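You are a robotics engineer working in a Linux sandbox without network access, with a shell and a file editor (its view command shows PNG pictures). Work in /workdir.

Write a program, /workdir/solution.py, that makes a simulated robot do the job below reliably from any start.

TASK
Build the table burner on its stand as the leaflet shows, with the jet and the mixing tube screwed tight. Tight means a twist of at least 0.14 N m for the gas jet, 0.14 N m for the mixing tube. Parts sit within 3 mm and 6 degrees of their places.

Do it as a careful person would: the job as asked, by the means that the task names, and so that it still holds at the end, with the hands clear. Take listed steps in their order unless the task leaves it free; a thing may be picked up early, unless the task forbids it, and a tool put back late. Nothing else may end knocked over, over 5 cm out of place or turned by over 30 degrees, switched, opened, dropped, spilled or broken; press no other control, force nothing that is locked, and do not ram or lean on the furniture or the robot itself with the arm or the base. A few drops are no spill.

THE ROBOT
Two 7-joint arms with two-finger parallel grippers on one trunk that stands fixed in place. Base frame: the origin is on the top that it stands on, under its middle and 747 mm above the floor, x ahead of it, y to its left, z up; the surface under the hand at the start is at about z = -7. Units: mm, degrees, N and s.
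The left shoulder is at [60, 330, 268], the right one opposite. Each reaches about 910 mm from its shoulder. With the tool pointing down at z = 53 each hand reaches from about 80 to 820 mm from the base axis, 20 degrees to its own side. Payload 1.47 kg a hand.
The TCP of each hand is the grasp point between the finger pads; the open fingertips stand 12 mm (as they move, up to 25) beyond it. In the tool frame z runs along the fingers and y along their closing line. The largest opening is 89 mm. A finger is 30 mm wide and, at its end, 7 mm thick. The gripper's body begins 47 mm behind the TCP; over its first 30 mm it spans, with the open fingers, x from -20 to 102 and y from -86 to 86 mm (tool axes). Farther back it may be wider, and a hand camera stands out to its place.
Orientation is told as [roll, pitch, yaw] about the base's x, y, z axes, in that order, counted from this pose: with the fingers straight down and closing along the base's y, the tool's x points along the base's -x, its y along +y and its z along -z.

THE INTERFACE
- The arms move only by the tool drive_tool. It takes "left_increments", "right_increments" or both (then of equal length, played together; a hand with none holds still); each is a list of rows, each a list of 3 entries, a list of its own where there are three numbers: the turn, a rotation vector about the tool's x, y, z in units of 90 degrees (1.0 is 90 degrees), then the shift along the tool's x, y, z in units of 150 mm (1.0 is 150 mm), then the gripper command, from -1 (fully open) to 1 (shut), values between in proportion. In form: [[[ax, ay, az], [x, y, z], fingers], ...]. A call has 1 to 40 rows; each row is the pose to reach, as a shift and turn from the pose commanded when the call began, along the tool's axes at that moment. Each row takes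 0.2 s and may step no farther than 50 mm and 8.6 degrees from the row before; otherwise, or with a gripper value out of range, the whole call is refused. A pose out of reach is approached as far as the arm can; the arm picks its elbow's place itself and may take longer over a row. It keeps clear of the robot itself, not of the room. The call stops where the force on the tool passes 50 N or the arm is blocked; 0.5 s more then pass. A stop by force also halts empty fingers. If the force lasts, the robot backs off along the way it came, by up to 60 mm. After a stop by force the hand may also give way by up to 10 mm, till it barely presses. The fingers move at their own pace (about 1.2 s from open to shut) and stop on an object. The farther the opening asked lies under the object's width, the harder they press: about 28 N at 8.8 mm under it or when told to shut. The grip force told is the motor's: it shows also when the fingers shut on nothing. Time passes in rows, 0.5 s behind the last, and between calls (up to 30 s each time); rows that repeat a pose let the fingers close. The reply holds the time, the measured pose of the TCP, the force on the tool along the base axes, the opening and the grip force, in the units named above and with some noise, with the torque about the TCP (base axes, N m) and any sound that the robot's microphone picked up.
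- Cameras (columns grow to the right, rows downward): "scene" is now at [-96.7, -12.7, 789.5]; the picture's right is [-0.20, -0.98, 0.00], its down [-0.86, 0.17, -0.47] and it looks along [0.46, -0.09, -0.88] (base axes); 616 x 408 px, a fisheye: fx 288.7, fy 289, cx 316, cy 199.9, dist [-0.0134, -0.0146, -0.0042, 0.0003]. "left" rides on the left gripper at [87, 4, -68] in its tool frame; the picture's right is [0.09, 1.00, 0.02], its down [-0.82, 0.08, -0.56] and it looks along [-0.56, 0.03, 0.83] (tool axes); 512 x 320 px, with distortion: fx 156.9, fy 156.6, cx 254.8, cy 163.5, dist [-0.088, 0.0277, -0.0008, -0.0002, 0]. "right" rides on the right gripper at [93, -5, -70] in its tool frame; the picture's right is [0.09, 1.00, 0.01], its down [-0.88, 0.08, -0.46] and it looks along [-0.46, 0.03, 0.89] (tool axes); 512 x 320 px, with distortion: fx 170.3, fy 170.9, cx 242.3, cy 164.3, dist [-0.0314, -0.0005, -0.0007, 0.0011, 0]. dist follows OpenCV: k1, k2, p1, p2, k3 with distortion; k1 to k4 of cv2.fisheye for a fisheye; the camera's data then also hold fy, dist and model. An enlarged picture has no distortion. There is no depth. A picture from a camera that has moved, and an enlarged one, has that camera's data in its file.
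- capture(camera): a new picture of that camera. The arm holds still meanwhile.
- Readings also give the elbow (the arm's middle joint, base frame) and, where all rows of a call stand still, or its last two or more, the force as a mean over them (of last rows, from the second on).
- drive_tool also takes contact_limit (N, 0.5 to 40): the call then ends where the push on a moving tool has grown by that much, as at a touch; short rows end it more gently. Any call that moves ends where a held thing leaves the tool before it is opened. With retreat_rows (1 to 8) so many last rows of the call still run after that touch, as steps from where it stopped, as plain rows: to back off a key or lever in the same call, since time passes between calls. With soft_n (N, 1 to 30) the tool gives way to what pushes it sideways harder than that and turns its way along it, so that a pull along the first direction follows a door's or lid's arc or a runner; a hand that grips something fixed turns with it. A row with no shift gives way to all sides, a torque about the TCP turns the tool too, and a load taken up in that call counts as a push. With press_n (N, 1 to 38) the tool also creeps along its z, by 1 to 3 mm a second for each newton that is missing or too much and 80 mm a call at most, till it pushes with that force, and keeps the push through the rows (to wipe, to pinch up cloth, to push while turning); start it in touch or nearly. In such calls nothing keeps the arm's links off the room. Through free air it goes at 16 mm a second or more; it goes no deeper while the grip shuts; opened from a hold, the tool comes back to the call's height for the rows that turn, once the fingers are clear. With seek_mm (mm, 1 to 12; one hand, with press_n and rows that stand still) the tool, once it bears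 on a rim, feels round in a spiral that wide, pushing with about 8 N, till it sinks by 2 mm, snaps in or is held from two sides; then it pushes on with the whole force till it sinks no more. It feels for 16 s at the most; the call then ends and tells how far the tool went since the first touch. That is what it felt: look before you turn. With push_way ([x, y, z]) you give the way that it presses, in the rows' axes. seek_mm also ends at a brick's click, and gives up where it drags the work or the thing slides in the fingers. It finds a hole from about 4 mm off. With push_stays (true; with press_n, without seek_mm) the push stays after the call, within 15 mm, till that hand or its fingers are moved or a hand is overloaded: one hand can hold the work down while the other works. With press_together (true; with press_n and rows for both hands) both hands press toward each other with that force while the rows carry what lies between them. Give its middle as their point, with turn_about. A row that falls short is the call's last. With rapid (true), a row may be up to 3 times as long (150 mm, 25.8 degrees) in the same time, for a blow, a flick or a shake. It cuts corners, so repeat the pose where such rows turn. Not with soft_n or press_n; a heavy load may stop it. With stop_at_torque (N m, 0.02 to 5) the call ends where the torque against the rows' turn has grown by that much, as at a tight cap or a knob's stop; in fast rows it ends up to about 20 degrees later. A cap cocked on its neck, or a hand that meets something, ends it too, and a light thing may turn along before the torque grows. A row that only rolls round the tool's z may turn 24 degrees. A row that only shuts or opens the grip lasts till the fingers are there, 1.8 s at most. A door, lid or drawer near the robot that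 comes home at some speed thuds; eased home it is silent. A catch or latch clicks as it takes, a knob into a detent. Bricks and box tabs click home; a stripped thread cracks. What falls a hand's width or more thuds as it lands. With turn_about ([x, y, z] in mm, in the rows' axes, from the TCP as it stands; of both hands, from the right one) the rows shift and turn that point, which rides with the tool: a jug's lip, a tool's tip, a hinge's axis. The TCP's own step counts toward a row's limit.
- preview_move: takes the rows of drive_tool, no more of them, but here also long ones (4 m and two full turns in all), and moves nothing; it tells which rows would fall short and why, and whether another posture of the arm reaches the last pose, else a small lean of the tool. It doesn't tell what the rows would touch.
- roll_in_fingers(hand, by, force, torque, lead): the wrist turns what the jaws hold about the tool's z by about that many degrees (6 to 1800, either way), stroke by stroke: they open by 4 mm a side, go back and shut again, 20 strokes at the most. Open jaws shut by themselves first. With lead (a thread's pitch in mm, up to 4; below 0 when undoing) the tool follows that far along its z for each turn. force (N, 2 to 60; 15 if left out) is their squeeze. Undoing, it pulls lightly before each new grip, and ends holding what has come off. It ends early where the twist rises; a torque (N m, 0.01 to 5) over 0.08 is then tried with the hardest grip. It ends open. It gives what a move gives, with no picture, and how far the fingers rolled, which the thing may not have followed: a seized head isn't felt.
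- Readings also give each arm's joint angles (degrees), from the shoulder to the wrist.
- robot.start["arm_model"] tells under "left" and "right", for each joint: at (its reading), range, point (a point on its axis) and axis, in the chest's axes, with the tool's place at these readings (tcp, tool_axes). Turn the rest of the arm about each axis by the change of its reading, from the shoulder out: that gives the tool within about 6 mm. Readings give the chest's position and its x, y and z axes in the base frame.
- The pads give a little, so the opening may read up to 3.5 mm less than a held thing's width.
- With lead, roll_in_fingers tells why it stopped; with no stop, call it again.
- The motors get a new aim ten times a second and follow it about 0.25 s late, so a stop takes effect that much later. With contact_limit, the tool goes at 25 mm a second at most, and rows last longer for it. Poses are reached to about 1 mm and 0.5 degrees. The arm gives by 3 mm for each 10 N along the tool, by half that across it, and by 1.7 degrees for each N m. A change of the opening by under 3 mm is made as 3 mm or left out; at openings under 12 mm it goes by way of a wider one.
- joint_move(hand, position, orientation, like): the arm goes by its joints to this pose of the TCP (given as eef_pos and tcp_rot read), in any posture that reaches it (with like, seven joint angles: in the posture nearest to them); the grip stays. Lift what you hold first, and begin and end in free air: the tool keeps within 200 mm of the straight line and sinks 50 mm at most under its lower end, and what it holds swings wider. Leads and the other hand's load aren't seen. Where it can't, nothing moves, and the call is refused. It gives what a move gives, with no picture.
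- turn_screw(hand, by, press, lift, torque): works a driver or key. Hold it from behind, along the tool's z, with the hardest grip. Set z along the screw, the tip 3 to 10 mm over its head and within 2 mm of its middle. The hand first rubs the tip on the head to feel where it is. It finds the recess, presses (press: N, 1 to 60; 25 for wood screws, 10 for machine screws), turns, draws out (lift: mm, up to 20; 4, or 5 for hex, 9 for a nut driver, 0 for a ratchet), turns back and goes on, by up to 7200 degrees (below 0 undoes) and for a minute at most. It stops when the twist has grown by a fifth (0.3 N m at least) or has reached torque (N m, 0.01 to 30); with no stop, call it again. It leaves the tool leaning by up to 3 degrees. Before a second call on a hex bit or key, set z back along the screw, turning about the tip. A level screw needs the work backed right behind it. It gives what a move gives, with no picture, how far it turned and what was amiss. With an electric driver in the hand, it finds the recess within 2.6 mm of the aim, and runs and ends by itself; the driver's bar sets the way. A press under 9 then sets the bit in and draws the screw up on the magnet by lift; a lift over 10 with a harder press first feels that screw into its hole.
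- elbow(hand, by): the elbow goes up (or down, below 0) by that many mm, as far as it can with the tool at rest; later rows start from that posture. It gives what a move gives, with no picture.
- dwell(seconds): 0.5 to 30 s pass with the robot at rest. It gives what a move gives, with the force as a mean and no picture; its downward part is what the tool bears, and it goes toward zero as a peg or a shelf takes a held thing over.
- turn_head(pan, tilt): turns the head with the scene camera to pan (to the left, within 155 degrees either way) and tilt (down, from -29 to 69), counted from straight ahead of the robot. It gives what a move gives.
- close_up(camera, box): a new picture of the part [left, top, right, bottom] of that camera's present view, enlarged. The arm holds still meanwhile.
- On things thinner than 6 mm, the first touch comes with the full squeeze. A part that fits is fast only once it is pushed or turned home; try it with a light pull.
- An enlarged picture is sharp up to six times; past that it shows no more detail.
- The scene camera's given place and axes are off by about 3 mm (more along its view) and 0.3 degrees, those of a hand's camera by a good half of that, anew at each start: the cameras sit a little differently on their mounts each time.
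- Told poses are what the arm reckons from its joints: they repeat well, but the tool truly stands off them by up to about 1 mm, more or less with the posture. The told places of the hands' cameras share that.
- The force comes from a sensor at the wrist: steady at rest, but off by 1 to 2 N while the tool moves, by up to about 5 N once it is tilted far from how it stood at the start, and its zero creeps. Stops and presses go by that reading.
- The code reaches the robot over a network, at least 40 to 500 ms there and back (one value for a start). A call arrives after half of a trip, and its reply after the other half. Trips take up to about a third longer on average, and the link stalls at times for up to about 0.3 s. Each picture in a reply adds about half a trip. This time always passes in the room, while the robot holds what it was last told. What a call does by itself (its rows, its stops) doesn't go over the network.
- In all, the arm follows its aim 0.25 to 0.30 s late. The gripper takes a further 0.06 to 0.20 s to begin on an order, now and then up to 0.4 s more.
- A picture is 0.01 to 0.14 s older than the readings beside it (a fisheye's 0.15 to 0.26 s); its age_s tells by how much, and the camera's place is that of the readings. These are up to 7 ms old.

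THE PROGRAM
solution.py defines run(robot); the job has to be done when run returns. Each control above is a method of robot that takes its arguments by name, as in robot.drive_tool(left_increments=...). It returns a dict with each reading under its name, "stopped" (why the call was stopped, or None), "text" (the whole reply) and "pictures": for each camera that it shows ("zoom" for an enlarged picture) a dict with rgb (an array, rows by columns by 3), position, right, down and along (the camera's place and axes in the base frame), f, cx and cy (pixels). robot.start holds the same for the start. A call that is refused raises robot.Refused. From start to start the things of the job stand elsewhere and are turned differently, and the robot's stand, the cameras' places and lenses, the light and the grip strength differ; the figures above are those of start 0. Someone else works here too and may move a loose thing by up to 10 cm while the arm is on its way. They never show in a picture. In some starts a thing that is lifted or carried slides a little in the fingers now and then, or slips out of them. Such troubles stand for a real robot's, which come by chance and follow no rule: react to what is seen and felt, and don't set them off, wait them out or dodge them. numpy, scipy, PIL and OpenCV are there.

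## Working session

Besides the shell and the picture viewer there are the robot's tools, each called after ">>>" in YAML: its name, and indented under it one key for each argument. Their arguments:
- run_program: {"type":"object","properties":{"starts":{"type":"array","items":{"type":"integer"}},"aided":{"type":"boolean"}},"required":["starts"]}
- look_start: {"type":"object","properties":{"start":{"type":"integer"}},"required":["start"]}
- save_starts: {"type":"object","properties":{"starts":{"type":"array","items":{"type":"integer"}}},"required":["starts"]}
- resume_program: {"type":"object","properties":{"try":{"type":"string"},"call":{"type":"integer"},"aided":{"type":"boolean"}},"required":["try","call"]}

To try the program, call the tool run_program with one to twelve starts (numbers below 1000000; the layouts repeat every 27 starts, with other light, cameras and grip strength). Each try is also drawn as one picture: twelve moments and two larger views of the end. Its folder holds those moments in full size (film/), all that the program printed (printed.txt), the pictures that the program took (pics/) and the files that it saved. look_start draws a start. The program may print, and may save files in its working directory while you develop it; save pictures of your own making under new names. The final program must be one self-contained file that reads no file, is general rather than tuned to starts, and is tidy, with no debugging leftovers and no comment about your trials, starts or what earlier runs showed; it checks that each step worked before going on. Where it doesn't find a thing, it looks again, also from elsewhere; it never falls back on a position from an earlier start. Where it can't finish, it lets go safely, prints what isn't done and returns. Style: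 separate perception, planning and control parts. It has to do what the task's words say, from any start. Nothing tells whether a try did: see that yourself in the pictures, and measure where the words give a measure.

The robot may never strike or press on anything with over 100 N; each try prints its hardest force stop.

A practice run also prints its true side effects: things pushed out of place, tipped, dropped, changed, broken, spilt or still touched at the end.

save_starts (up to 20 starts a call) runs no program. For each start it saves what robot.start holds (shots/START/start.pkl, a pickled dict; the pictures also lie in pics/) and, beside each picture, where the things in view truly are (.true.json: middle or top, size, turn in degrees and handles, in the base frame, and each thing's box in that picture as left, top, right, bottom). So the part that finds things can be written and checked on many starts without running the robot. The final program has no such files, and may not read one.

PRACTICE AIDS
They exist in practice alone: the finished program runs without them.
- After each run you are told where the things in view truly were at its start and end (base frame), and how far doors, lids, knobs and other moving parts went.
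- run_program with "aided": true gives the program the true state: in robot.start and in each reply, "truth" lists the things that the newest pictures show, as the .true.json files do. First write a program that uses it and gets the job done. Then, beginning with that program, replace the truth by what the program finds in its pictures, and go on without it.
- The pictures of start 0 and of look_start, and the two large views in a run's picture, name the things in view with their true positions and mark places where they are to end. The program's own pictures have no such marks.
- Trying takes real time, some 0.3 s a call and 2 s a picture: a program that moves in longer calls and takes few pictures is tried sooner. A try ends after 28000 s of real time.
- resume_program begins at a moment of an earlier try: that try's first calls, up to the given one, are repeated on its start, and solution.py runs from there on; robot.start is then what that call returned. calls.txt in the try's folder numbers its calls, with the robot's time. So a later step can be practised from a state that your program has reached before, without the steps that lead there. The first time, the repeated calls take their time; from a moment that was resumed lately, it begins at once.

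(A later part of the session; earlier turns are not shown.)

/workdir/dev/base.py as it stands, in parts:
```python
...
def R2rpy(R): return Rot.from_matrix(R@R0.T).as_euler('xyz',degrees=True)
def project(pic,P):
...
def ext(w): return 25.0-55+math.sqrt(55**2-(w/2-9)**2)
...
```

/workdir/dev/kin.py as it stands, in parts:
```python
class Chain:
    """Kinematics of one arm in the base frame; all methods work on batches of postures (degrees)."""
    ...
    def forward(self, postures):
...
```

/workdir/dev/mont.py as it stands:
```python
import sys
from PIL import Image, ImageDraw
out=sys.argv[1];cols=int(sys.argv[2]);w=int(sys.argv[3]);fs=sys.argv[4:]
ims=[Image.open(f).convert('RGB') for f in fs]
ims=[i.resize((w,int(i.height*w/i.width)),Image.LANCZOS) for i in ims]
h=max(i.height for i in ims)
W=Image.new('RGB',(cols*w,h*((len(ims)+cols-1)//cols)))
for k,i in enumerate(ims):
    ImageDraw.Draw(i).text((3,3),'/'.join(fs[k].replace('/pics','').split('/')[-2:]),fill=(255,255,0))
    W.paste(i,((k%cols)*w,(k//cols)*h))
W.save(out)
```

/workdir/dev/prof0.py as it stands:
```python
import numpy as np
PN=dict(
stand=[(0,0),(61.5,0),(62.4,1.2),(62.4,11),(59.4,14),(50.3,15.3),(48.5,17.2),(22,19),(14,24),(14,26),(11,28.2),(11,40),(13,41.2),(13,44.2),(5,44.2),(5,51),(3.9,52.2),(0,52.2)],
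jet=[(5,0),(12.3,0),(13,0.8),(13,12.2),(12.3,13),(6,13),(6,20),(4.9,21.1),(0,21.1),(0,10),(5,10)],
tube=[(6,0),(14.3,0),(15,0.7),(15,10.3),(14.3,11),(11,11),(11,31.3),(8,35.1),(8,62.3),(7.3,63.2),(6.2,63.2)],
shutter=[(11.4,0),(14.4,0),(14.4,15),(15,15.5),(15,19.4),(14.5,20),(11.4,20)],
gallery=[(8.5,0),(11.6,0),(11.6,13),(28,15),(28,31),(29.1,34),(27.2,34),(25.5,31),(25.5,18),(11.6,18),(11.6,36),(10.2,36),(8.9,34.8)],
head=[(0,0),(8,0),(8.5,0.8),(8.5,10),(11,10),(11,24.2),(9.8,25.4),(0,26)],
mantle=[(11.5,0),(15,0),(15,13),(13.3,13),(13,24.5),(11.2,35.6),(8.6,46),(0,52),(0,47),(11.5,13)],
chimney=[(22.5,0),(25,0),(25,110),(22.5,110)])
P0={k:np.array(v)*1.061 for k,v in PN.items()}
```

>>> run_program:
  starts: [25]
  aided: true

```text
start 25: the program ran to its end; ended at 25 s after 19 calls; force stops 1, the hardest at 60 N; side effects: none; picture: runs/010_start25/film.png
truly, at the start (base frame, mm): burner stand middle [251.0, 21.0, 20.0], turned -40.0 degrees; air shutter middle [207.0, 296.0, 15.0], turned 146.0 degrees; pierced gallery middle [238.0, 385.0, 22.0], turned 30.0 degrees; clay burner head middle [273.0, -222.0, 17.0], turned 29.0 degrees; tall mantle middle [288.0, -141.0, 30.0], turned 42.0 degrees; glass chimney middle [324.0, -205.0, 57.0], turned -88.0 degrees; gas jet middle [232.0, 208.0, 6.0], turned 34.0 degrees; mixing tube middle [374.0, 418.0, 7.0], turned 4.0 degrees; table burner leaflet middle [512.0, 80.0, 135.0], turned -87.0 degrees; table burner parts board middle [257.0, 357.0, 6.0], turned -88.0 degrees; table burner parts board middle [248.0, -212.0, 4.0], turned -88.0 degrees
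truly, at the end (base frame, mm): burner stand middle [251.0, 21.0, 20.0], turned -40.0 degrees; air shutter middle [207.0, 296.0, 15.0], turned 146.0 degrees; pierced gallery middle [238.0, 385.0, 22.0], turned 30.0 degrees; clay burner head middle [273.0, -222.0, 17.0], turned 29.0 degrees; tall mantle middle [288.0, -141.0, 30.0], turned 42.0 degrees; glass chimney middle [324.0, -205.0, 57.0], turned -88.0 degrees; gas jet middle [232.0, 208.0, 6.0], turned 34.0 degrees; mixing tube middle [374.0, 418.0, 7.0], turned 4.0 degrees; table burner parts board middle [257.0, 357.0, 6.0], turned -88.0 degrees
[452.0, 512.2, 382.9] [0.1, 0.0, -154.8] [-26.9, -8.0, 1.7, 100.2, 0.3, 87.8, 0.0] [71.0, 333.0, 565.0]
[355.6, 535.1, 421.2] [-0.1, 0.1, -145.1] [-33.6, -20.1, -0.8, 105.2, -0.3, 94.8, 0.5] [17.0, 301.8, 561.0]
[420.1, 568.1, 356.8] [0.0, -0.2, -151.0] [-1.2, -10.1, -28.9, 105.1, -4.9, 84.0, -0.2] [54.0, 355.2, 565.0]
[372.0, 605.7, 316.0] [0.6, 0.7, -156.0] [23.1, -24.2, -53.8, 115.1, -19.0, 79.6, -0.8] [-7.9, 405.2, 548.1]
[448.6, 576.0, 245.2] [1.0, 0.1, -171.0] [59.1, -27.8, -80.2, 115.1, -27.8, 72.2, -1.6] [37.9, 467.0, 531.0]
[300.1, 566.1, 302.7] [-0.2, 0.3, -160.5] [8.1, -39.0, -38.9, 130.0, -23.7, 82.5, -1.4] [-86.9, 384.2, 521.1]
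```

```bash
cd /workdir && D=$(ls -d runs/* | tail -1); python3 dev/mont.py pics/a.png 3 616 $(ls $D/pics/*scene.png | tail -6)
```

```text
(no output)
```

View /workdir/pics/a.png

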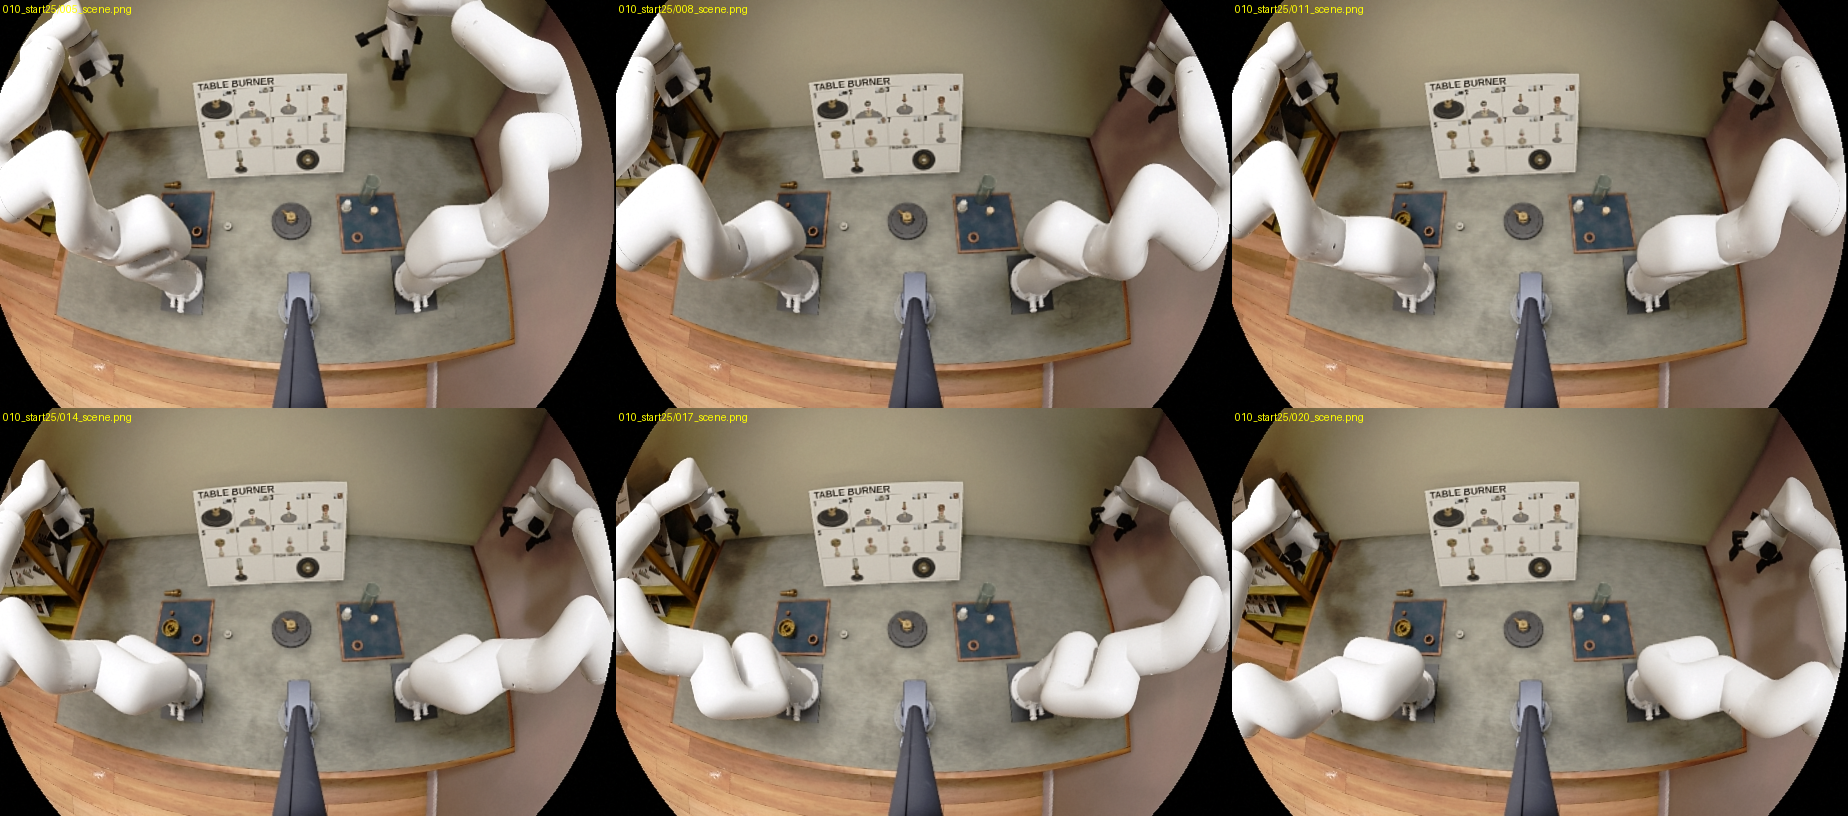

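```bash
cd /workdir; cat dev/base.py dev/kin.py > solution.py; cat >> solution.py <<'E'
def run(robot):
    out={'start':robot.start,'truth':list(robot.start['truth'])}
    for side in ('left','right'):
        ch=Chain(robot.start,side);q=[35,-50,-42,128,-30,95,robot.start[side+'_joint angles'][6]];P,A,R=ch.forward(q)
        r=robot.joint_move(hand=side,position=P[0,-1].tolist(),orientation=R2rpy(R[0]).tolist(),like=q)
        out[side]=r
    robot.turn_head(pan=0,tilt=62)
    r=robot.capture(camera='scene');pic=r['pictures']['scene'];out['full']=pic;out['truth']+=r['truth']
    out['z4']=[]
    c=project(pic,[330,0,0])[0]
    for dx in (-110,0,110): out['z4'].append(robot.close_up(camera='scene',box=[int(c[0]+dx-84),int(c[1]-84),int(c[0]+dx+84),int(c[1]+84)])['pictures']['zoom'])
    pickle.dump(out,open('survey.pkl','wb'))
E
rm runs/009*/survey.pkl
```

```text
(no output)
```

>>> run_program:
  starts: [0,1,3,4,5,6,7,8,9,10,11,13]
  aided: true

```text
start 0: the program ran to its end; ended at 8 s after 7 calls; force stops 0; side effects: none; picture: runs/011_start0/film.png
truly, at the start (base frame, mm): burner stand middle [297.0, 18.0, 21.0], turned 103.0 degrees; air shutter middle [322.0, 223.0, 14.0], turned -93.0 degrees; pierced gallery middle [430.0, 190.0, 12.0], turned -142.0 degrees; clay burner head middle [285.0, -149.0, 18.0], turned -117.0 degrees; tall mantle middle [212.0, -274.0, 31.0], turned -31.0 degrees; glass chimney middle [344.0, -182.0, 62.0], turned -96.0 degrees; gas jet middle [324.0, 278.0, 15.0], turned 174.0 degrees; mixing tube middle [168.0, 278.0, 6.0], turned 32.0 degrees; table burner parts board middle [360.0, 313.0, 5.0], turned -120.0 degrees; table burner leaflet middle [577.0, -22.0, 136.0], turned -95.0 degrees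; table burner parts board middle [263.0, -242.0, 3.0], turned -91.0 degrees
truly, at the end (base frame, mm): burner stand middle [297.0, 18.0, 21.0], turned 103.0 degrees; air shutter middle [322.0, 223.0, 14.0], turned -93.0 degrees; pierced gallery middle [430.0, 190.0, 12.0], turned -142.0 degrees; clay burner head middle [285.0, -149.0, 18.0], turned -117.0 degrees; tall mantle middle [212.0, -274.0, 31.0], turned -31.0 degrees; glass chimney middle [344.0, -182.0, 62.0], turned -96.0 degrees; gas jet middle [324.0, 278.0, 15.0], turned 174.0 degrees; mixing tube middle [168.0, 278.0, 6.0], turned 32.0 degrees; table burner parts board middle [360.0, 313.0, 5.0], turned -120.0 degrees; table burner parts board middle [263.0, -242.0, 3.0], turned -91.0 degrees

start 1: the program ran to its end; ended at 5 s after 7 calls; force stops 0; side effects: none; picture: runs/011_start1/film.png
truly, at the start (base frame, mm): burner stand middle [287.0, -107.0, 23.0], turned -163.0 degrees; air shutter middle [346.0, 78.0, 7.0], turned 0.0 degrees; pierced gallery middle [430.0, 346.0, 18.0], turned 73.0 degrees; clay burner head middle [348.0, -447.0, 20.0], turned 2.0 degrees; tall mantle middle [319.0, -373.0, 33.0], turned 175.0 degrees; glass chimney middle [407.0, -292.0, 64.0], turned 97.0 degrees; gas jet middle [273.0, 133.0, 17.0], turned -64.0 degrees; mixing tube middle [435.0, 261.0, 17.0], turned 52.0 degrees; table burner parts board middle [338.0, 219.0, 8.0], turned -90.0 degrees; table burner leaflet middle [608.0, -93.0, 127.0], turned -93.0 degrees; table burner parts board middle [334.0, -357.0, 5.0], turned -74.0 degrees
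truly, at the end (base frame, mm): burner stand middle [287.0, -107.0, 23.0], turned -163.0 degrees; air shutter middle [346.0, 78.0, 7.0], turned 0.0 degrees; pierced gallery middle [430.0, 346.0, 18.0], turned 73.0 degrees; clay burner head middle [348.0, -447.0, 20.0], turned 2.0 degrees; tall mantle middle [319.0, -373.0, 33.0], turned 175.0 degrees; glass chimney middle [407.0, -292.0, 64.0], turned 97.0 degrees; gas jet middle [273.0, 133.0, 17.0], turned -64.0 degrees; mixing tube middle [435.0, 261.0, 17.0], turned 52.0 degrees; table burner parts board middle [334.0, -357.0, 5.0], turned -74.0 degrees; table burner parts board middle [338.0, 219.0, 8.0], turned -90.0 degrees

start 3: the program ran to its end; ended at 9 s after 7 calls; force stops 0; side effects: none; picture: runs/011_start3/film.png
truly, at the start (base frame, mm): burner stand middle [372.0, -128.0, 25.0], turned -34.0 degrees; air shutter middle [286.0, 189.0, 19.0], turned -83.0 degrees; pierced gallery middle [382.0, 287.0, 27.0], turned 40.0 degrees; clay burner head middle [336.0, -381.0, 22.0], turned -95.0 degrees; tall mantle middle [278.0, -441.0, 35.0], turned -177.0 degrees; glass chimney middle [441.0, -408.0, 65.0], turned 39.0 degrees; gas jet middle [264.0, 101.0, 9.0], turned -171.0 degrees; mixing tube middle [361.0, 122.0, 19.0], turned -155.0 degrees; table burner leaflet middle [591.0, -21.0, 134.0], turned -77.0 degrees; table burner parts board middle [363.0, -354.0, 8.0], turned -86.0 degrees; table burner parts board middle [303.0, 220.0, 10.0], turned -96.0 degrees
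truly, at the end (base frame, mm): burner stand middle [372.0, -128.0, 25.0], turned -34.0 degrees; air shutter middle [286.0, 189.0, 19.0], turned -83.0 degrees; pierced gallery middle [382.0, 287.0, 27.0], turned 40.0 degrees; clay burner head middle [336.0, -381.0, 22.0], turned -95.0 degrees; tall mantle middle [278.0, -441.0, 35.0], turned -177.0 degrees; glass chimney middle [441.0, -408.0, 65.0], turned 39.0 degrees; gas jet middle [264.0, 101.0, 9.0], turned -171.0 degrees; mixing tube middle [361.0, 122.0, 19.0], turned -155.0 degrees; table burner parts board middle [363.0, -354.0, 8.0], turned -86.0 degrees; table burner parts board middle [303.0, 220.0, 10.0], turned -96.0 degrees

start 4: the program ran to its end; ended at 5 s after 7 calls; force stops 0; side effects: none; picture: runs/011_start4/film.png
truly, at the start (base frame, mm): burner stand middle [265.0, -71.0, 25.0], turned 141.0 degrees; air shutter middle [273.0, 108.0, 10.0], turned 126.0 degrees; pierced gallery middle [264.0, 251.0, 27.0], turned -136.0 degrees; clay burner head middle [257.0, -309.0, 22.0], turned 81.0 degrees; tall mantle middle [272.0, -269.0, 35.0], turned -101.0 degrees; glass chimney middle [368.0, -303.0, 63.0], turned -20.0 degrees; gas jet middle [199.0, 102.0, 10.0], turned 38.0 degrees; mixing tube middle [338.0, 157.0, 20.0], turned -128.0 degrees; table burner leaflet middle [528.0, -74.0, 133.0], turned -88.0 degrees; table burner parts board middle [303.0, -328.0, 9.0], turned -80.0 degrees; table burner parts board middle [251.0, 259.0, 11.0], turned -92.0 degrees
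truly, at the end (base frame, mm): burner stand middle [265.0, -71.0, 25.0], turned 141.0 degrees; air shutter middle [273.0, 108.0, 10.0], turned 126.0 degrees; pierced gallery middle [264.0, 251.0, 27.0], turned -136.0 degrees; clay burner head middle [257.0, -309.0, 22.0], turned 81.0 degrees; tall mantle middle [272.0, -269.0, 35.0], turned -101.0 degrees; glass chimney middle [368.0, -303.0, 63.0], turned -20.0 degrees; gas jet middle [199.0, 102.0, 10.0], turned 38.0 degrees; mixing tube middle [338.0, 157.0, 20.0], turned -128.0 degrees; table burner parts board middle [303.0, -328.0, 9.0], turned -80.0 degrees; table burner parts board middle [251.0, 259.0, 11.0], turned -92.0 degrees

start 5: the program ran to its end; ended at 8 s after 7 calls; force stops 0; side effects: none; picture: runs/011_start5/film.png
truly, at the start (base frame, mm): burner stand middle [306.0, -38.0, 27.0], turned 164.0 degrees; air shutter middle [293.0, 68.0, 10.0], turned -159.0 degrees; pierced gallery middle [328.0, 285.0, 29.0], turned -101.0 degrees; clay burner head middle [385.0, -280.0, 13.0], turned -152.0 degrees; tall mantle middle [282.0, -354.0, 37.0], turned 65.0 degrees; glass chimney middle [371.0, -438.0, 68.0], turned -67.0 degrees; gas jet middle [275.0, 157.0, 21.0], turned -164.0 degrees; mixing tube middle [178.0, 171.0, 18.0], turned -178.0 degrees; table burner leaflet middle [569.0, -71.0, 136.0], turned -89.0 degrees; table burner parts board middle [294.0, 194.0, 11.0], turned -85.0 degrees; table burner parts board middle [293.0, -400.0, 9.0], turned -71.0 degrees
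truly, at the end (base frame, mm): burner stand middle [306.0, -38.0, 27.0], turned 164.0 degrees; air shutter middle [293.0, 68.0, 10.0], turned -159.0 degrees; pierced gallery middle [328.0, 285.0, 29.0], turned -101.0 degrees; clay burner head middle [385.0, -280.0, 13.0], turned -152.0 degrees; tall mantle middle [282.0, -354.0, 37.0], turned 65.0 degrees; glass chimney middle [371.0, -438.0, 68.0], turned -67.0 degrees; gas jet middle [275.0, 157.0, 21.0], turned -164.0 degrees; mixing tube middle [178.0, 171.0, 18.0], turned -178.0 degrees; table burner parts board middle [293.0, -400.0, 9.0], turned -71.0 degrees; table burner parts board middle [294.0, 194.0, 11.0], turned -85.0 degrees

start 6: the program ran to its end; ended at 8 s after 7 calls; force stops 0; side effects: none; picture: runs/011_start6/film.png
truly, at the start (base frame, mm): burner stand middle [336.0, -37.0, 26.0], turned -132.0 degrees; air shutter middle [303.0, 161.0, 20.0], turned 16.0 degrees; pierced gallery middle [313.0, 330.0, 28.0], turned 20.0 degrees; clay burner head middle [379.0, -339.0, 23.0], turned 74.0 degrees; tall mantle middle [268.0, -309.0, 36.0], turned -107.0 degrees; glass chimney middle [537.0, -336.0, 24.0], turned 87.0 degrees; gas jet middle [332.0, 86.0, 10.0], turned 10.0 degrees; mixing tube middle [246.0, 114.0, 17.0], turned -79.0 degrees; table burner parts board middle [313.0, 233.0, 11.0], turned -86.0 degrees; table burner leaflet middle [601.0, -11.0, 137.0], turned -85.0 degrees; table burner parts board middle [352.0, -344.0, 9.0], turned -89.0 degrees
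truly, at the end (base frame, mm): burner stand middle [336.0, -37.0, 26.0], turned -132.0 degrees; air shutter middle [303.0, 161.0, 20.0], turned 16.0 degrees; pierced gallery middle [313.0, 330.0, 28.0], turned 20.0 degrees; clay burner head middle [379.0, -339.0, 23.0], turned 74.0 degrees; tall mantle middle [268.0, -309.0, 36.0], turned -107.0 degrees; glass chimney middle [537.0, -336.0, 24.0], turned 87.0 degrees; gas jet middle [332.0, 86.0, 10.0], turned 10.0 degrees; mixing tube middle [246.0, 114.0, 17.0], turned -79.0 degrees; table burner parts board middle [352.0, -344.0, 9.0], turned -89.0 degrees; table burner parts board middle [313.0, 233.0, 11.0], turned -86.0 degrees

start 7: the program ran to its end; ended at 9 s after 7 calls; force stops 0; side effects: none; picture: runs/011_start7/film.png
truly, at the start (base frame, mm): burner stand middle [270.0, 43.0, 17.0], turned 0.0 degrees; air shutter middle [258.0, 375.0, 11.0], turned 0.0 degrees; pierced gallery middle [377.0, 377.0, 19.0], turned -134.0 degrees; clay burner head middle [356.0, -106.0, 14.0], turned -8.0 degrees; tall mantle middle [300.0, -287.0, 28.0], turned 92.0 degrees; glass chimney middle [345.0, -196.0, 57.0], turned 166.0 degrees; gas jet middle [320.0, 255.0, 1.0], turned -157.0 degrees; mixing tube middle [217.0, 331.0, 13.0], turned 59.0 degrees; table burner leaflet middle [587.0, 15.0, 113.0], turned -87.0 degrees; table burner parts board middle [303.0, 389.0, 2.0], turned -89.0 degrees; table burner parts board middle [318.0, -199.0, 0.0], turned -87.0 degrees
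truly, at the end (base frame, mm): burner stand middle [270.0, 43.0, 17.0], turned 0.0 degrees; air shutter middle [258.0, 375.0, 11.0], turned 0.0 degrees; pierced gallery middle [377.0, 377.0, 19.0], turned -134.0 degrees; clay burner head middle [356.0, -106.0, 14.0], turned -8.0 degrees; tall mantle middle [300.0, -287.0, 28.0], turned 92.0 degrees; glass chimney middle [345.0, -196.0, 57.0], turned 166.0 degrees; gas jet middle [320.0, 255.0, 1.0], turned -157.0 degrees; mixing tube middle [217.0, 331.0, 13.0], turned 59.0 degrees; table burner parts board middle [303.0, 389.0, 2.0], turned -89.0 degrees; table burner parts board middle [318.0, -199.0, 0.0], turned -87.0 degrees

start 8: the program ran to its end; ended at 5 s after 7 calls; force stops 0; side effects: none; picture: runs/011_start8/film.png
truly, at the start (base frame, mm): burner stand middle [343.0, -63.0, 24.0], turned 161.0 degrees; air shutter middle [291.0, 208.0, 18.0], turned -145.0 degrees; pierced gallery middle [382.0, 337.0, 26.0], turned 19.0 degrees; clay burner head middle [455.0, -213.0, 11.0], turned 83.0 degrees; tall mantle middle [412.0, -421.0, 34.0], turned 54.0 degrees; glass chimney middle [437.0, -342.0, 62.0], turned -88.0 degrees; gas jet middle [281.0, 157.0, 19.0], turned 169.0 degrees; mixing tube middle [473.0, 291.0, 11.0], turned -142.0 degrees; table burner parts board middle [321.0, 240.0, 10.0], turned -82.0 degrees; table burner parts board middle [386.0, -356.0, 8.0], turned -91.0 degrees; table burner leaflet middle [613.0, -22.0, 135.0], turned -84.0 degrees
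truly, at the end (base frame, mm): burner stand middle [343.0, -63.0, 24.0], turned 161.0 degrees; air shutter middle [291.0, 208.0, 18.0], turned -145.0 degrees; pierced gallery middle [382.0, 337.0, 26.0], turned 19.0 degrees; clay burner head middle [455.0, -213.0, 11.0], turned 83.0 degrees; tall mantle middle [412.0, -421.0, 34.0], turned 54.0 degrees; glass chimney middle [437.0, -342.0, 62.0], turned -88.0 degrees; gas jet middle [281.0, 157.0, 19.0], turned 169.0 degrees; mixing tube middle [473.0, 291.0, 11.0], turned -142.0 degrees; table burner parts board middle [386.0, -356.0, 8.0], turned -91.0 degrees; table burner parts board middle [321.0, 240.0, 10.0], turned -82.0 degrees

start 9: the program ran to its end; ended at 6 s after 7 calls; force stops 0; side effects: none; picture: runs/011_start9/film.png
truly, at the start (base frame, mm): burner stand middle [219.0, -54.0, 17.0], turned 164.0 degrees; air shutter middle [227.0, 161.0, 11.0], turned 116.0 degrees; pierced gallery middle [304.0, 298.0, 19.0], turned 79.0 degrees; clay burner head middle [318.0, -326.0, 14.0], turned 18.0 degrees; tall mantle middle [403.0, -409.0, 27.0], turned -62.0 degrees; glass chimney middle [269.0, -483.0, 56.0], turned 154.0 degrees; gas jet middle [282.0, 148.0, 11.0], turned 75.0 degrees; mixing tube middle [356.0, 159.0, 11.0], turned -27.0 degrees; table burner leaflet middle [527.0, 8.0, 129.0], turned -84.0 degrees; table burner parts board middle [256.0, 222.0, 2.0], turned -87.0 degrees; table burner parts board middle [306.0, -408.0, 0.0], turned -82.0 degrees
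truly, at the end (base frame, mm): burner stand middle [219.0, -54.0, 17.0], turned 164.0 degrees; air shutter middle [227.0, 161.0, 11.0], turned 116.0 degrees; pierced gallery middle [304.0, 298.0, 19.0], turned 79.0 degrees; clay burner head middle [318.0, -326.0, 14.0], turned 18.0 degrees; tall mantle middle [403.0, -409.0, 27.0], turned -62.0 degrees; glass chimney middle [269.0, -483.0, 56.0], turned 154.0 degrees; gas jet middle [282.0, 148.0, 11.0], turned 75.0 degrees; mixing tube middle [356.0, 159.0, 11.0], turned -27.0 degrees; table burner parts board middle [306.0, -408.0, 0.0], turned -82.0 degrees; table burner parts board middle [256.0, 222.0, 2.0], turned -87.0 degrees

start 10: the program ran to its end; ended at 5 s after 7 calls; force stops 0; side effects: none; picture: runs/011_start10/film.png
truly, at the start (base frame, mm): burner stand middle [280.0, -2.0, 25.0], turned 79.0 degrees; air shutter middle [254.0, 182.0, 18.0], turned -49.0 degrees; pierced gallery middle [399.0, 244.0, 27.0], turned -88.0 degrees; clay burner head middle [317.0, -196.0, 22.0], turned 138.0 degrees; tall mantle middle [383.0, -219.0, 35.0], turned 12.0 degrees; glass chimney middle [532.0, -299.0, 23.0], turned 92.0 degrees; gas jet middle [274.0, 234.0, 19.0], turned -117.0 degrees; mixing tube middle [292.0, 330.0, 21.0], turned -76.0 degrees; table burner leaflet middle [580.0, -19.0, 137.0], turned -87.0 degrees; table burner parts board middle [309.0, 273.0, 9.0], turned -86.0 degrees; table burner parts board middle [317.0, -297.0, 7.0], turned -84.0 degrees
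truly, at the end (base frame, mm): burner stand middle [280.0, -2.0, 25.0], turned 79.0 degrees; air shutter middle [254.0, 182.0, 18.0], turned -49.0 degrees; pierced gallery middle [399.0, 244.0, 27.0], turned -88.0 degrees; clay burner head middle [317.0, -196.0, 22.0], turned 138.0 degrees; tall mantle middle [383.0, -219.0, 35.0], turned 12.0 degrees; glass chimney middle [532.0, -299.0, 23.0], turned 92.0 degrees; gas jet middle [274.0, 234.0, 19.0], turned -117.0 degrees; mixing tube middle [292.0, 330.0, 21.0], turned -76.0 degrees; table burner parts board middle [317.0, -297.0, 7.0], turned -84.0 degrees; table burner parts board middle [309.0, 273.0, 9.0], turned -86.0 degrees

start 11: the program ran to its end; ended at 7 s after 7 calls; force stops 0; side effects: none; picture: runs/011_start11/film.png
truly, at the start (base frame, mm): burner stand middle [308.0, 82.0, 21.0], turned -133.0 degrees; air shutter middle [301.0, 288.0, 14.0], turned -35.0 degrees; pierced gallery middle [295.0, 447.0, 23.0], turned 68.0 degrees; clay burner head middle [245.0, -141.0, 7.0], turned 66.0 degrees; tall mantle middle [396.0, -246.0, 31.0], turned 132.0 degrees; glass chimney middle [346.0, -90.0, 62.0], turned -74.0 degrees; gas jet middle [268.0, 214.0, 4.0], turned -54.0 degrees; mixing tube middle [384.0, 445.0, 15.0], turned 179.0 degrees; table burner leaflet middle [596.0, 69.0, 124.0], turned -83.0 degrees; table burner parts board middle [305.0, 358.0, 5.0], turned -91.0 degrees; table burner parts board middle [364.0, -167.0, 2.0], turned -86.0 degrees
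truly, at the end (base frame, mm): burner stand middle [308.0, 82.0, 21.0], turned -133.0 degrees; air shutter middle [301.0, 288.0, 14.0], turned -35.0 degrees; pierced gallery middle [295.0, 447.0, 23.0], turned 68.0 degrees; clay burner head middle [245.0, -141.0, 7.0], turned 66.0 degrees; tall mantle middle [396.0, -246.0, 31.0], turned 132.0 degrees; glass chimney middle [346.0, -90.0, 62.0], turned -74.0 degrees; gas jet middle [268.0, 214.0, 4.0], turned -54.0 degrees; mixing tube middle [384.0, 445.0, 15.0], turned 179.0 degrees; table burner parts board middle [305.0, 358.0, 5.0], turned -91.0 degrees

start 13: the program ran to its end; ended at 8 s after 7 calls; force stops 0; side effects: none; picture: runs/011_start13/film.png
truly, at the start (base frame, mm): burner stand middle [322.0, 26.0, 19.0], turned -87.0 degrees; air shutter middle [360.0, 265.0, 13.0], turned 59.0 degrees; pierced gallery middle [459.0, 267.0, 14.0], turned 117.0 degrees; clay burner head middle [199.0, -133.0, 4.0], turned -88.0 degrees; tall mantle middle [366.0, -232.0, 28.0], turned -130.0 degrees; glass chimney middle [337.0, -143.0, 56.0], turned 47.0 degrees; gas jet middle [305.0, 255.0, 14.0], turned 141.0 degrees; mixing tube middle [369.0, 427.0, 6.0], turned -138.0 degrees; table burner leaflet middle [611.0, 3.0, 138.0], turned -91.0 degrees; table burner parts board middle [332.0, -177.0, 3.0], turned -88.0 degrees; table burner parts board middle [341.0, 323.0, 5.0], turned -93.0 degrees
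truly, at the end (base frame, mm): burner stand middle [322.0, 26.0, 19.0], turned -87.0 degrees; air shutter middle [360.0, 265.0, 13.0], turned 59.0 degrees; pierced gallery middle [459.0, 267.0, 14.0], turned 117.0 degrees; clay burner head middle [199.0, -133.0, 4.0], turned -88.0 degrees; tall mantle middle [366.0, -232.0, 28.0], turned -130.0 degrees; glass chimney middle [337.0, -143.0, 56.0], turned 47.0 degrees; gas jet middle [305.0, 255.0, 14.0], turned 141.0 degrees; mixing tube middle [369.0, 427.0, 6.0], turned -138.0 degrees; table burner parts board middle [341.0, 323.0, 5.0], turned -93.0 degrees; table burner parts board middle [332.0, -177.0, 3.0], turned -88.0 degrees
```

>>> run_program:
  starts: [42,43,45,46,47,49,50,51,52,53]
  aided: true

```text
start 42: the program ran to its end; ended at 7 s after 7 calls; force stops 0; side effects: none; picture: runs/012_start42/film.png
truly, at the start (base frame, mm): burner stand middle [265.0, -3.0, 20.0], turned 91.0 degrees; air shutter middle [307.0, 88.0, 4.0], turned -102.0 degrees; pierced gallery middle [292.0, 321.0, 15.0], turned -42.0 degrees; clay burner head middle [358.0, -392.0, 17.0], turned -11.0 degrees; tall mantle middle [320.0, -336.0, 30.0], turned 1.0 degrees; glass chimney middle [386.0, -260.0, 49.0], turned -27.0 degrees; gas jet middle [246.0, 159.0, 14.0], turned 46.0 degrees; mixing tube middle [346.0, 241.0, 16.0], turned 13.0 degrees; table burner leaflet middle [535.0, -76.0, 128.0], turned -90.0 degrees; table burner parts board middle [265.0, 203.0, 5.0], turned -90.0 degrees; table burner parts board middle [284.0, -374.0, 3.0], turned -74.0 degrees
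truly, at the end (base frame, mm): burner stand middle [265.0, -3.0, 20.0], turned 91.0 degrees; air shutter middle [307.0, 88.0, 4.0], turned -102.0 degrees; pierced gallery middle [292.0, 321.0, 15.0], turned -42.0 degrees; clay burner head middle [358.0, -392.0, 17.0], turned -11.0 degrees; tall mantle middle [320.0, -336.0, 30.0], turned 1.0 degrees; glass chimney middle [386.0, -260.0, 49.0], turned -27.0 degrees; gas jet middle [246.0, 159.0, 14.0], turned 46.0 degrees; mixing tube middle [346.0, 241.0, 16.0], turned 13.0 degrees; table burner parts board middle [284.0, -374.0, 3.0], turned -74.0 degrees; table burner parts board middle [265.0, 203.0, 5.0], turned -90.0 degrees

start 43: the program ran to its end; ended at 5 s after 7 calls; force stops 0; side effects: none; picture: runs/012_start43/film.png
truly, at the start (base frame, mm): burner stand middle [260.0, -64.0, 19.0], turned 64.0 degrees; air shutter middle [368.0, 240.0, 13.0], turned -28.0 degrees; pierced gallery middle [320.0, 305.0, 21.0], turned -50.0 degrees; clay burner head middle [307.0, -234.0, 16.0], turned -143.0 degrees; tall mantle middle [427.0, -306.0, 19.0], turned -10.0 degrees; glass chimney middle [139.0, -161.0, 17.0], turned -130.0 degrees; gas jet middle [351.0, 119.0, 4.0], turned 118.0 degrees; mixing tube middle [482.0, 183.0, 10.0], turned 57.0 degrees; table burner leaflet middle [597.0, -49.0, 123.0], turned -93.0 degrees; table burner parts board middle [302.0, -315.0, 3.0], turned -91.0 degrees; table burner parts board middle [368.0, 256.0, 4.0], turned -91.0 degrees
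truly, at the end (base frame, mm): burner stand middle [260.0, -64.0, 19.0], turned 64.0 degrees; air shutter middle [368.0, 240.0, 13.0], turned -28.0 degrees; pierced gallery middle [320.0, 305.0, 21.0], turned -50.0 degrees; clay burner head middle [307.0, -234.0, 16.0], turned -143.0 degrees; tall mantle middle [427.0, -306.0, 19.0], turned -10.0 degrees; glass chimney middle [139.0, -161.0, 17.0], turned -130.0 degrees; gas jet middle [351.0, 119.0, 4.0], turned 118.0 degrees; mixing tube middle [482.0, 183.0, 10.0], turned 57.0 degrees; table burner parts board middle [302.0, -315.0, 3.0], turned -91.0 degrees; table burner parts board middle [368.0, 256.0, 4.0], turned -91.0 degrees

start 45: the program ran to its end; ended at 6 s after 7 calls; force stops 0; side effects: none; picture: runs/012_start45/film.png
truly, at the start (base frame, mm): burner stand middle [186.0, 111.0, 20.0], turned 166.0 degrees; air shutter middle [185.0, 226.0, 4.0], turned 76.0 degrees; pierced gallery middle [344.0, 308.0, 22.0], turned -28.0 degrees; clay burner head middle [275.0, -185.0, 17.0], turned 32.0 degrees; tall mantle middle [254.0, -99.0, 31.0], turned 107.0 degrees; glass chimney middle [359.0, -223.0, 61.0], turned -74.0 degrees; gas jet middle [206.0, 301.0, 14.0], turned 90.0 degrees; mixing tube middle [419.0, 432.0, 6.0], turned -43.0 degrees; table burner leaflet middle [524.0, 127.0, 133.0], turned -85.0 degrees; table burner parts board middle [237.0, 376.0, 5.0], turned -85.0 degrees; table burner parts board middle [277.0, -184.0, 2.0], turned -96.0 degrees
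truly, at the end (base frame, mm): burner stand middle [186.0, 111.0, 20.0], turned 166.0 degrees; air shutter middle [185.0, 226.0, 4.0], turned 76.0 degrees; pierced gallery middle [344.0, 308.0, 22.0], turned -28.0 degrees; clay burner head middle [275.0, -185.0, 17.0], turned 32.0 degrees; tall mantle middle [254.0, -99.0, 31.0], turned 107.0 degrees; glass chimney middle [359.0, -223.0, 61.0], turned -74.0 degrees; gas jet middle [206.0, 301.0, 14.0], turned 90.0 degrees; mixing tube middle [419.0, 432.0, 6.0], turned -43.0 degrees; table burner parts board middle [237.0, 376.0, 5.0], turned -85.0 degrees; table burner parts board middle [277.0, -184.0, 2.0], turned -96.0 degrees

start 46: the program ran to its end; ended at 7 s after 7 calls; force stops 0; side effects: none; picture: runs/012_start46/film.png
truly, at the start (base frame, mm): burner stand middle [314.0, -39.0, 23.0], turned 39.0 degrees; air shutter middle [304.0, 261.0, 17.0], turned 80.0 degrees; pierced gallery middle [361.0, 337.0, 25.0], turned 52.0 degrees; clay burner head middle [390.0, -231.0, 20.0], turned 17.0 degrees; tall mantle middle [277.0, -334.0, 32.0], turned 151.0 degrees; glass chimney middle [388.0, -64.0, 22.0], turned -25.0 degrees; gas jet middle [259.0, 177.0, 8.0], turned 150.0 degrees; mixing tube middle [392.0, 252.0, 19.0], turned -140.0 degrees; table burner leaflet middle [587.0, 3.0, 136.0], turned -88.0 degrees; table burner parts board middle [347.0, -248.0, 7.0], turned -92.0 degrees; table burner parts board middle [328.0, 322.0, 9.0], turned -96.0 degrees
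truly, at the end (base frame, mm): burner stand middle [314.0, -39.0, 23.0], turned 39.0 degrees; air shutter middle [304.0, 261.0, 17.0], turned 80.0 degrees; pierced gallery middle [361.0, 337.0, 25.0], turned 52.0 degrees; clay burner head middle [390.0, -231.0, 20.0], turned 17.0 degrees; tall mantle middle [277.0, -334.0, 32.0], turned 151.0 degrees; glass chimney middle [388.0, -64.0, 22.0], turned -25.0 degrees; gas jet middle [259.0, 177.0, 8.0], turned 150.0 degrees; mixing tube middle [392.0, 252.0, 19.0], turned -140.0 degrees; table burner parts board middle [328.0, 322.0, 9.0], turned -96.0 degrees; table burner parts board middle [347.0, -248.0, 7.0], turned -92.0 degrees

start 47: the program ran to its end; ended at 7 s after 7 calls; force stops 0; side effects: none; picture: runs/012_start47/film.png
truly, at the start (base frame, mm): burner stand middle [253.0, 10.0, 23.0], turned -60.0 degrees; air shutter middle [238.0, 175.0, 7.0], turned -113.0 degrees; pierced gallery middle [337.0, 369.0, 25.0], turned -64.0 degrees; clay burner head middle [241.0, -335.0, 20.0], turned -80.0 degrees; tall mantle middle [206.0, -194.0, 33.0], turned 161.0 degrees; glass chimney middle [335.0, -300.0, 61.0], turned -19.0 degrees; gas jet middle [258.0, 241.0, 18.0], turned 89.0 degrees; mixing tube middle [401.0, 407.0, 9.0], turned 53.0 degrees; table burner leaflet middle [506.0, -34.0, 130.0], turned -100.0 degrees; table burner parts board middle [278.0, 315.0, 8.0], turned -108.0 degrees
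truly, at the end (base frame, mm): burner stand middle [253.0, 10.0, 23.0], turned -60.0 degrees; air shutter middle [238.0, 175.0, 7.0], turned -113.0 degrees; pierced gallery middle [337.0, 369.0, 25.0], turned -64.0 degrees; clay burner head middle [241.0, -335.0, 20.0], turned -80.0 degrees; tall mantle middle [206.0, -194.0, 33.0], turned 161.0 degrees; glass chimney middle [335.0, -300.0, 61.0], turned -19.0 degrees; gas jet middle [258.0, 241.0, 18.0], turned 89.0 degrees; mixing tube middle [401.0, 407.0, 9.0], turned 53.0 degrees; table burner parts board middle [278.0, 315.0, 8.0], turned -108.0 degrees; table burner parts board middle [243.0, -283.0, 6.0], turned -87.0 degrees

start 49: the program ran to its end; ended at 5 s after 7 calls; force stops 0; side effects: none; picture: runs/012_start49/film.png
truly, at the start (base frame, mm): burner stand middle [234.0, -6.0, 27.0], turned 127.0 degrees; air shutter middle [325.0, 258.0, 20.0], turned 102.0 degrees; pierced gallery middle [405.0, 414.0, 29.0], turned 133.0 degrees; clay burner head middle [172.0, -187.0, 23.0], turned 16.0 degrees; tall mantle middle [206.0, -299.0, 37.0], turned -151.0 degrees; glass chimney middle [301.0, -216.0, 69.0], turned -26.0 degrees; gas jet middle [279.0, 212.0, 21.0], turned -108.0 degrees; mixing tube middle [294.0, 378.0, 22.0], turned 109.0 degrees; table burner leaflet middle [534.0, -68.0, 128.0], turned -93.0 degrees; table burner parts board middle [323.0, 312.0, 11.0], turned -91.0 degrees; table burner parts board middle [247.0, -268.0, 8.0], turned -85.0 degrees
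truly, at the end (base frame, mm): burner stand middle [234.0, -6.0, 27.0], turned 127.0 degrees; air shutter middle [325.0, 258.0, 20.0], turned 102.0 degrees; pierced gallery middle [405.0, 414.0, 29.0], turned 133.0 degrees; clay burner head middle [172.0, -187.0, 23.0], turned 16.0 degrees; tall mantle middle [206.0, -299.0, 37.0], turned -151.0 degrees; glass chimney middle [301.0, -216.0, 69.0], turned -26.0 degrees; gas jet middle [279.0, 212.0, 21.0], turned -108.0 degrees; mixing tube middle [294.0, 378.0, 22.0], turned 109.0 degrees; table burner parts board middle [323.0, 312.0, 11.0], turned -91.0 degrees; table burner parts board middle [247.0, -268.0, 8.0], turned -85.0 degrees

start 50: the program ran to its end; ended at 8 s after 7 calls; force stops 0; side effects: none; picture: runs/012_start50/film.png
truly, at the start (base frame, mm): burner stand middle [373.0, -86.0, 20.0], turned -32.0 degrees; air shutter middle [346.0, 63.0, 3.0], turned 41.0 degrees; pierced gallery middle [419.0, 138.0, 22.0], turned 39.0 degrees; clay burner head middle [277.0, -341.0, 17.0], turned 123.0 degrees; tall mantle middle [453.0, -378.0, 31.0], turned -24.0 degrees; glass chimney middle [389.0, -293.0, 62.0], turned 2.0 degrees; gas jet middle [285.0, 185.0, 14.0], turned 127.0 degrees; mixing tube middle [445.0, 195.0, 11.0], turned -35.0 degrees; table burner parts board middle [322.0, 203.0, 4.0], turned -82.0 degrees; table burner leaflet middle [644.0, -80.0, 115.0], turned -84.0 degrees; table burner parts board middle [382.0, -390.0, 2.0], turned -82.0 degrees
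truly, at the end (base frame, mm): burner stand middle [373.0, -86.0, 20.0], turned -32.0 degrees; air shutter middle [346.0, 63.0, 3.0], turned 41.0 degrees; pierced gallery middle [419.0, 138.0, 22.0], turned 39.0 degrees; clay burner head middle [277.0, -341.0, 17.0], turned 123.0 degrees; tall mantle middle [453.0, -378.0, 31.0], turned -24.0 degrees; glass chimney middle [389.0, -293.0, 62.0], turned 2.0 degrees; gas jet middle [285.0, 185.0, 14.0], turned 127.0 degrees; mixing tube middle [445.0, 195.0, 11.0], turned -35.0 degrees; table burner parts board middle [382.0, -390.0, 2.0], turned -82.0 degrees; table burner parts board middle [322.0, 203.0, 4.0], turned -82.0 degrees

start 51: the program ran to its end; ended at 7 s after 7 calls; force stops 0; side effects: none; picture: runs/012_start51/film.png
truly, at the start (base frame, mm): burner stand middle [286.0, -50.0, 23.0], turned 153.0 degrees; air shutter middle [255.0, 138.0, 7.0], turned -1.0 degrees; pierced gallery middle [407.0, 218.0, 25.0], turned 98.0 degrees; clay burner head middle [165.0, -201.0, 10.0], turned -150.0 degrees; tall mantle middle [209.0, -252.0, 33.0], turned 90.0 degrees; glass chimney middle [286.0, -344.0, 62.0], turned 173.0 degrees; gas jet middle [332.0, 255.0, 17.0], turned 0.0 degrees; mixing tube middle [435.0, 288.0, 19.0], turned 71.0 degrees; table burner leaflet middle [527.0, -74.0, 126.0], turned -96.0 degrees; table burner parts board middle [279.0, -281.0, 6.0], turned -100.0 degrees; table burner parts board middle [347.0, 333.0, 8.0], turned -105.0 degrees
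truly, at the end (base frame, mm): burner stand middle [286.0, -50.0, 23.0], turned 153.0 degrees; air shutter middle [255.0, 138.0, 7.0], turned -1.0 degrees; pierced gallery middle [407.0, 218.0, 25.0], turned 98.0 degrees; clay burner head middle [165.0, -201.0, 10.0], turned -150.0 degrees; tall mantle middle [209.0, -252.0, 33.0], turned 90.0 degrees; glass chimney middle [286.0, -344.0, 62.0], turned 173.0 degrees; gas jet middle [332.0, 255.0, 17.0], turned 0.0 degrees; mixing tube middle [435.0, 288.0, 19.0], turned 71.0 degrees; table burner parts board middle [347.0, 333.0, 8.0], turned -105.0 degrees; table burner parts board middle [279.0, -281.0, 6.0], turned -100.0 degrees

start 52: the program ran to its end; ended at 6 s after 7 calls; force stops 0; side effects: none; picture: runs/012_start52/film.png
truly, at the start (base frame, mm): burner stand middle [251.0, 21.0, 20.0], turned -40.0 degrees; air shutter middle [207.0, 297.0, 15.0], turned 147.0 degrees; pierced gallery middle [238.0, 385.0, 22.0], turned 30.0 degrees; clay burner head middle [273.0, -222.0, 17.0], turned 29.0 degrees; tall mantle middle [288.0, -141.0, 30.0], turned 42.0 degrees; glass chimney middle [324.0, -205.0, 57.0], turned -88.0 degrees; gas jet middle [232.0, 208.0, 6.0], turned 34.0 degrees; mixing tube middle [374.0, 418.0, 7.0], turned 4.0 degrees; table burner leaflet middle [512.0, 80.0, 135.0], turned -87.0 degrees; table burner parts board middle [257.0, 357.0, 6.0], turned -88.0 degrees; table burner parts board middle [248.0, -212.0, 4.0], turned -88.0 degrees
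truly, at the end (base frame, mm): burner stand middle [251.0, 21.0, 20.0], turned -40.0 degrees; air shutter middle [207.0, 297.0, 15.0], turned 147.0 degrees; pierced gallery middle [238.0, 385.0, 22.0], turned 30.0 degrees; clay burner head middle [273.0, -222.0, 17.0], turned 29.0 degrees; tall mantle middle [288.0, -141.0, 30.0], turned 42.0 degrees; glass chimney middle [324.0, -205.0, 57.0], turned -88.0 degrees; gas jet middle [232.0, 208.0, 6.0], turned 34.0 degrees; mixing tube middle [374.0, 418.0, 7.0], turned 4.0 degrees; table burner parts board middle [257.0, 357.0, 6.0], turned -88.0 degrees; table burner parts board middle [248.0, -212.0, 4.0], turned -88.0 degrees

start 53: the program ran to its end; ended at 5 s after 7 calls; force stops 0; side effects: none; picture: runs/012_start53/film.png
truly, at the start (base frame, mm): burner stand middle [380.0, 42.0, 19.0], turned 45.0 degrees; air shutter middle [391.0, 186.0, 13.0], turned -104.0 degrees; pierced gallery middle [496.0, 281.0, 21.0], turned -53.0 degrees; clay burner head middle [257.0, -313.0, 16.0], turned -128.0 degrees; tall mantle middle [325.0, -344.0, 29.0], turned -114.0 degrees; glass chimney middle [314.0, -178.0, 59.0], turned -51.0 degrees; gas jet middle [321.0, 211.0, 13.0], turned -111.0 degrees; mixing tube middle [373.0, 293.0, 15.0], turned -167.0 degrees; table burner parts board middle [394.0, 266.0, 3.0], turned -94.0 degrees; table burner parts board middle [294.0, -253.0, 1.0], turned -101.0 degrees; table burner leaflet middle [609.0, -22.0, 127.0], turned -99.0 degrees
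truly, at the end (base frame, mm): burner stand middle [380.0, 42.0, 19.0], turned 45.0 degrees; air shutter middle [391.0, 186.0, 13.0], turned -104.0 degrees; pierced gallery middle [496.0, 281.0, 21.0], turned -53.0 degrees; clay burner head middle [257.0, -313.0, 16.0], turned -128.0 degrees; tall mantle middle [325.0, -344.0, 29.0], turned -114.0 degrees; glass chimney middle [314.0, -178.0, 59.0], turned -51.0 degrees; gas jet middle [321.0, 211.0, 13.0], turned -111.0 degrees; mixing tube middle [373.0, 293.0, 15.0], turned -167.0 degrees; table burner parts board middle [394.0, 266.0, 3.0], turned -94.0 degrees; table burner parts board middle [294.0, -253.0, 1.0], turned -101.0 degrees
```

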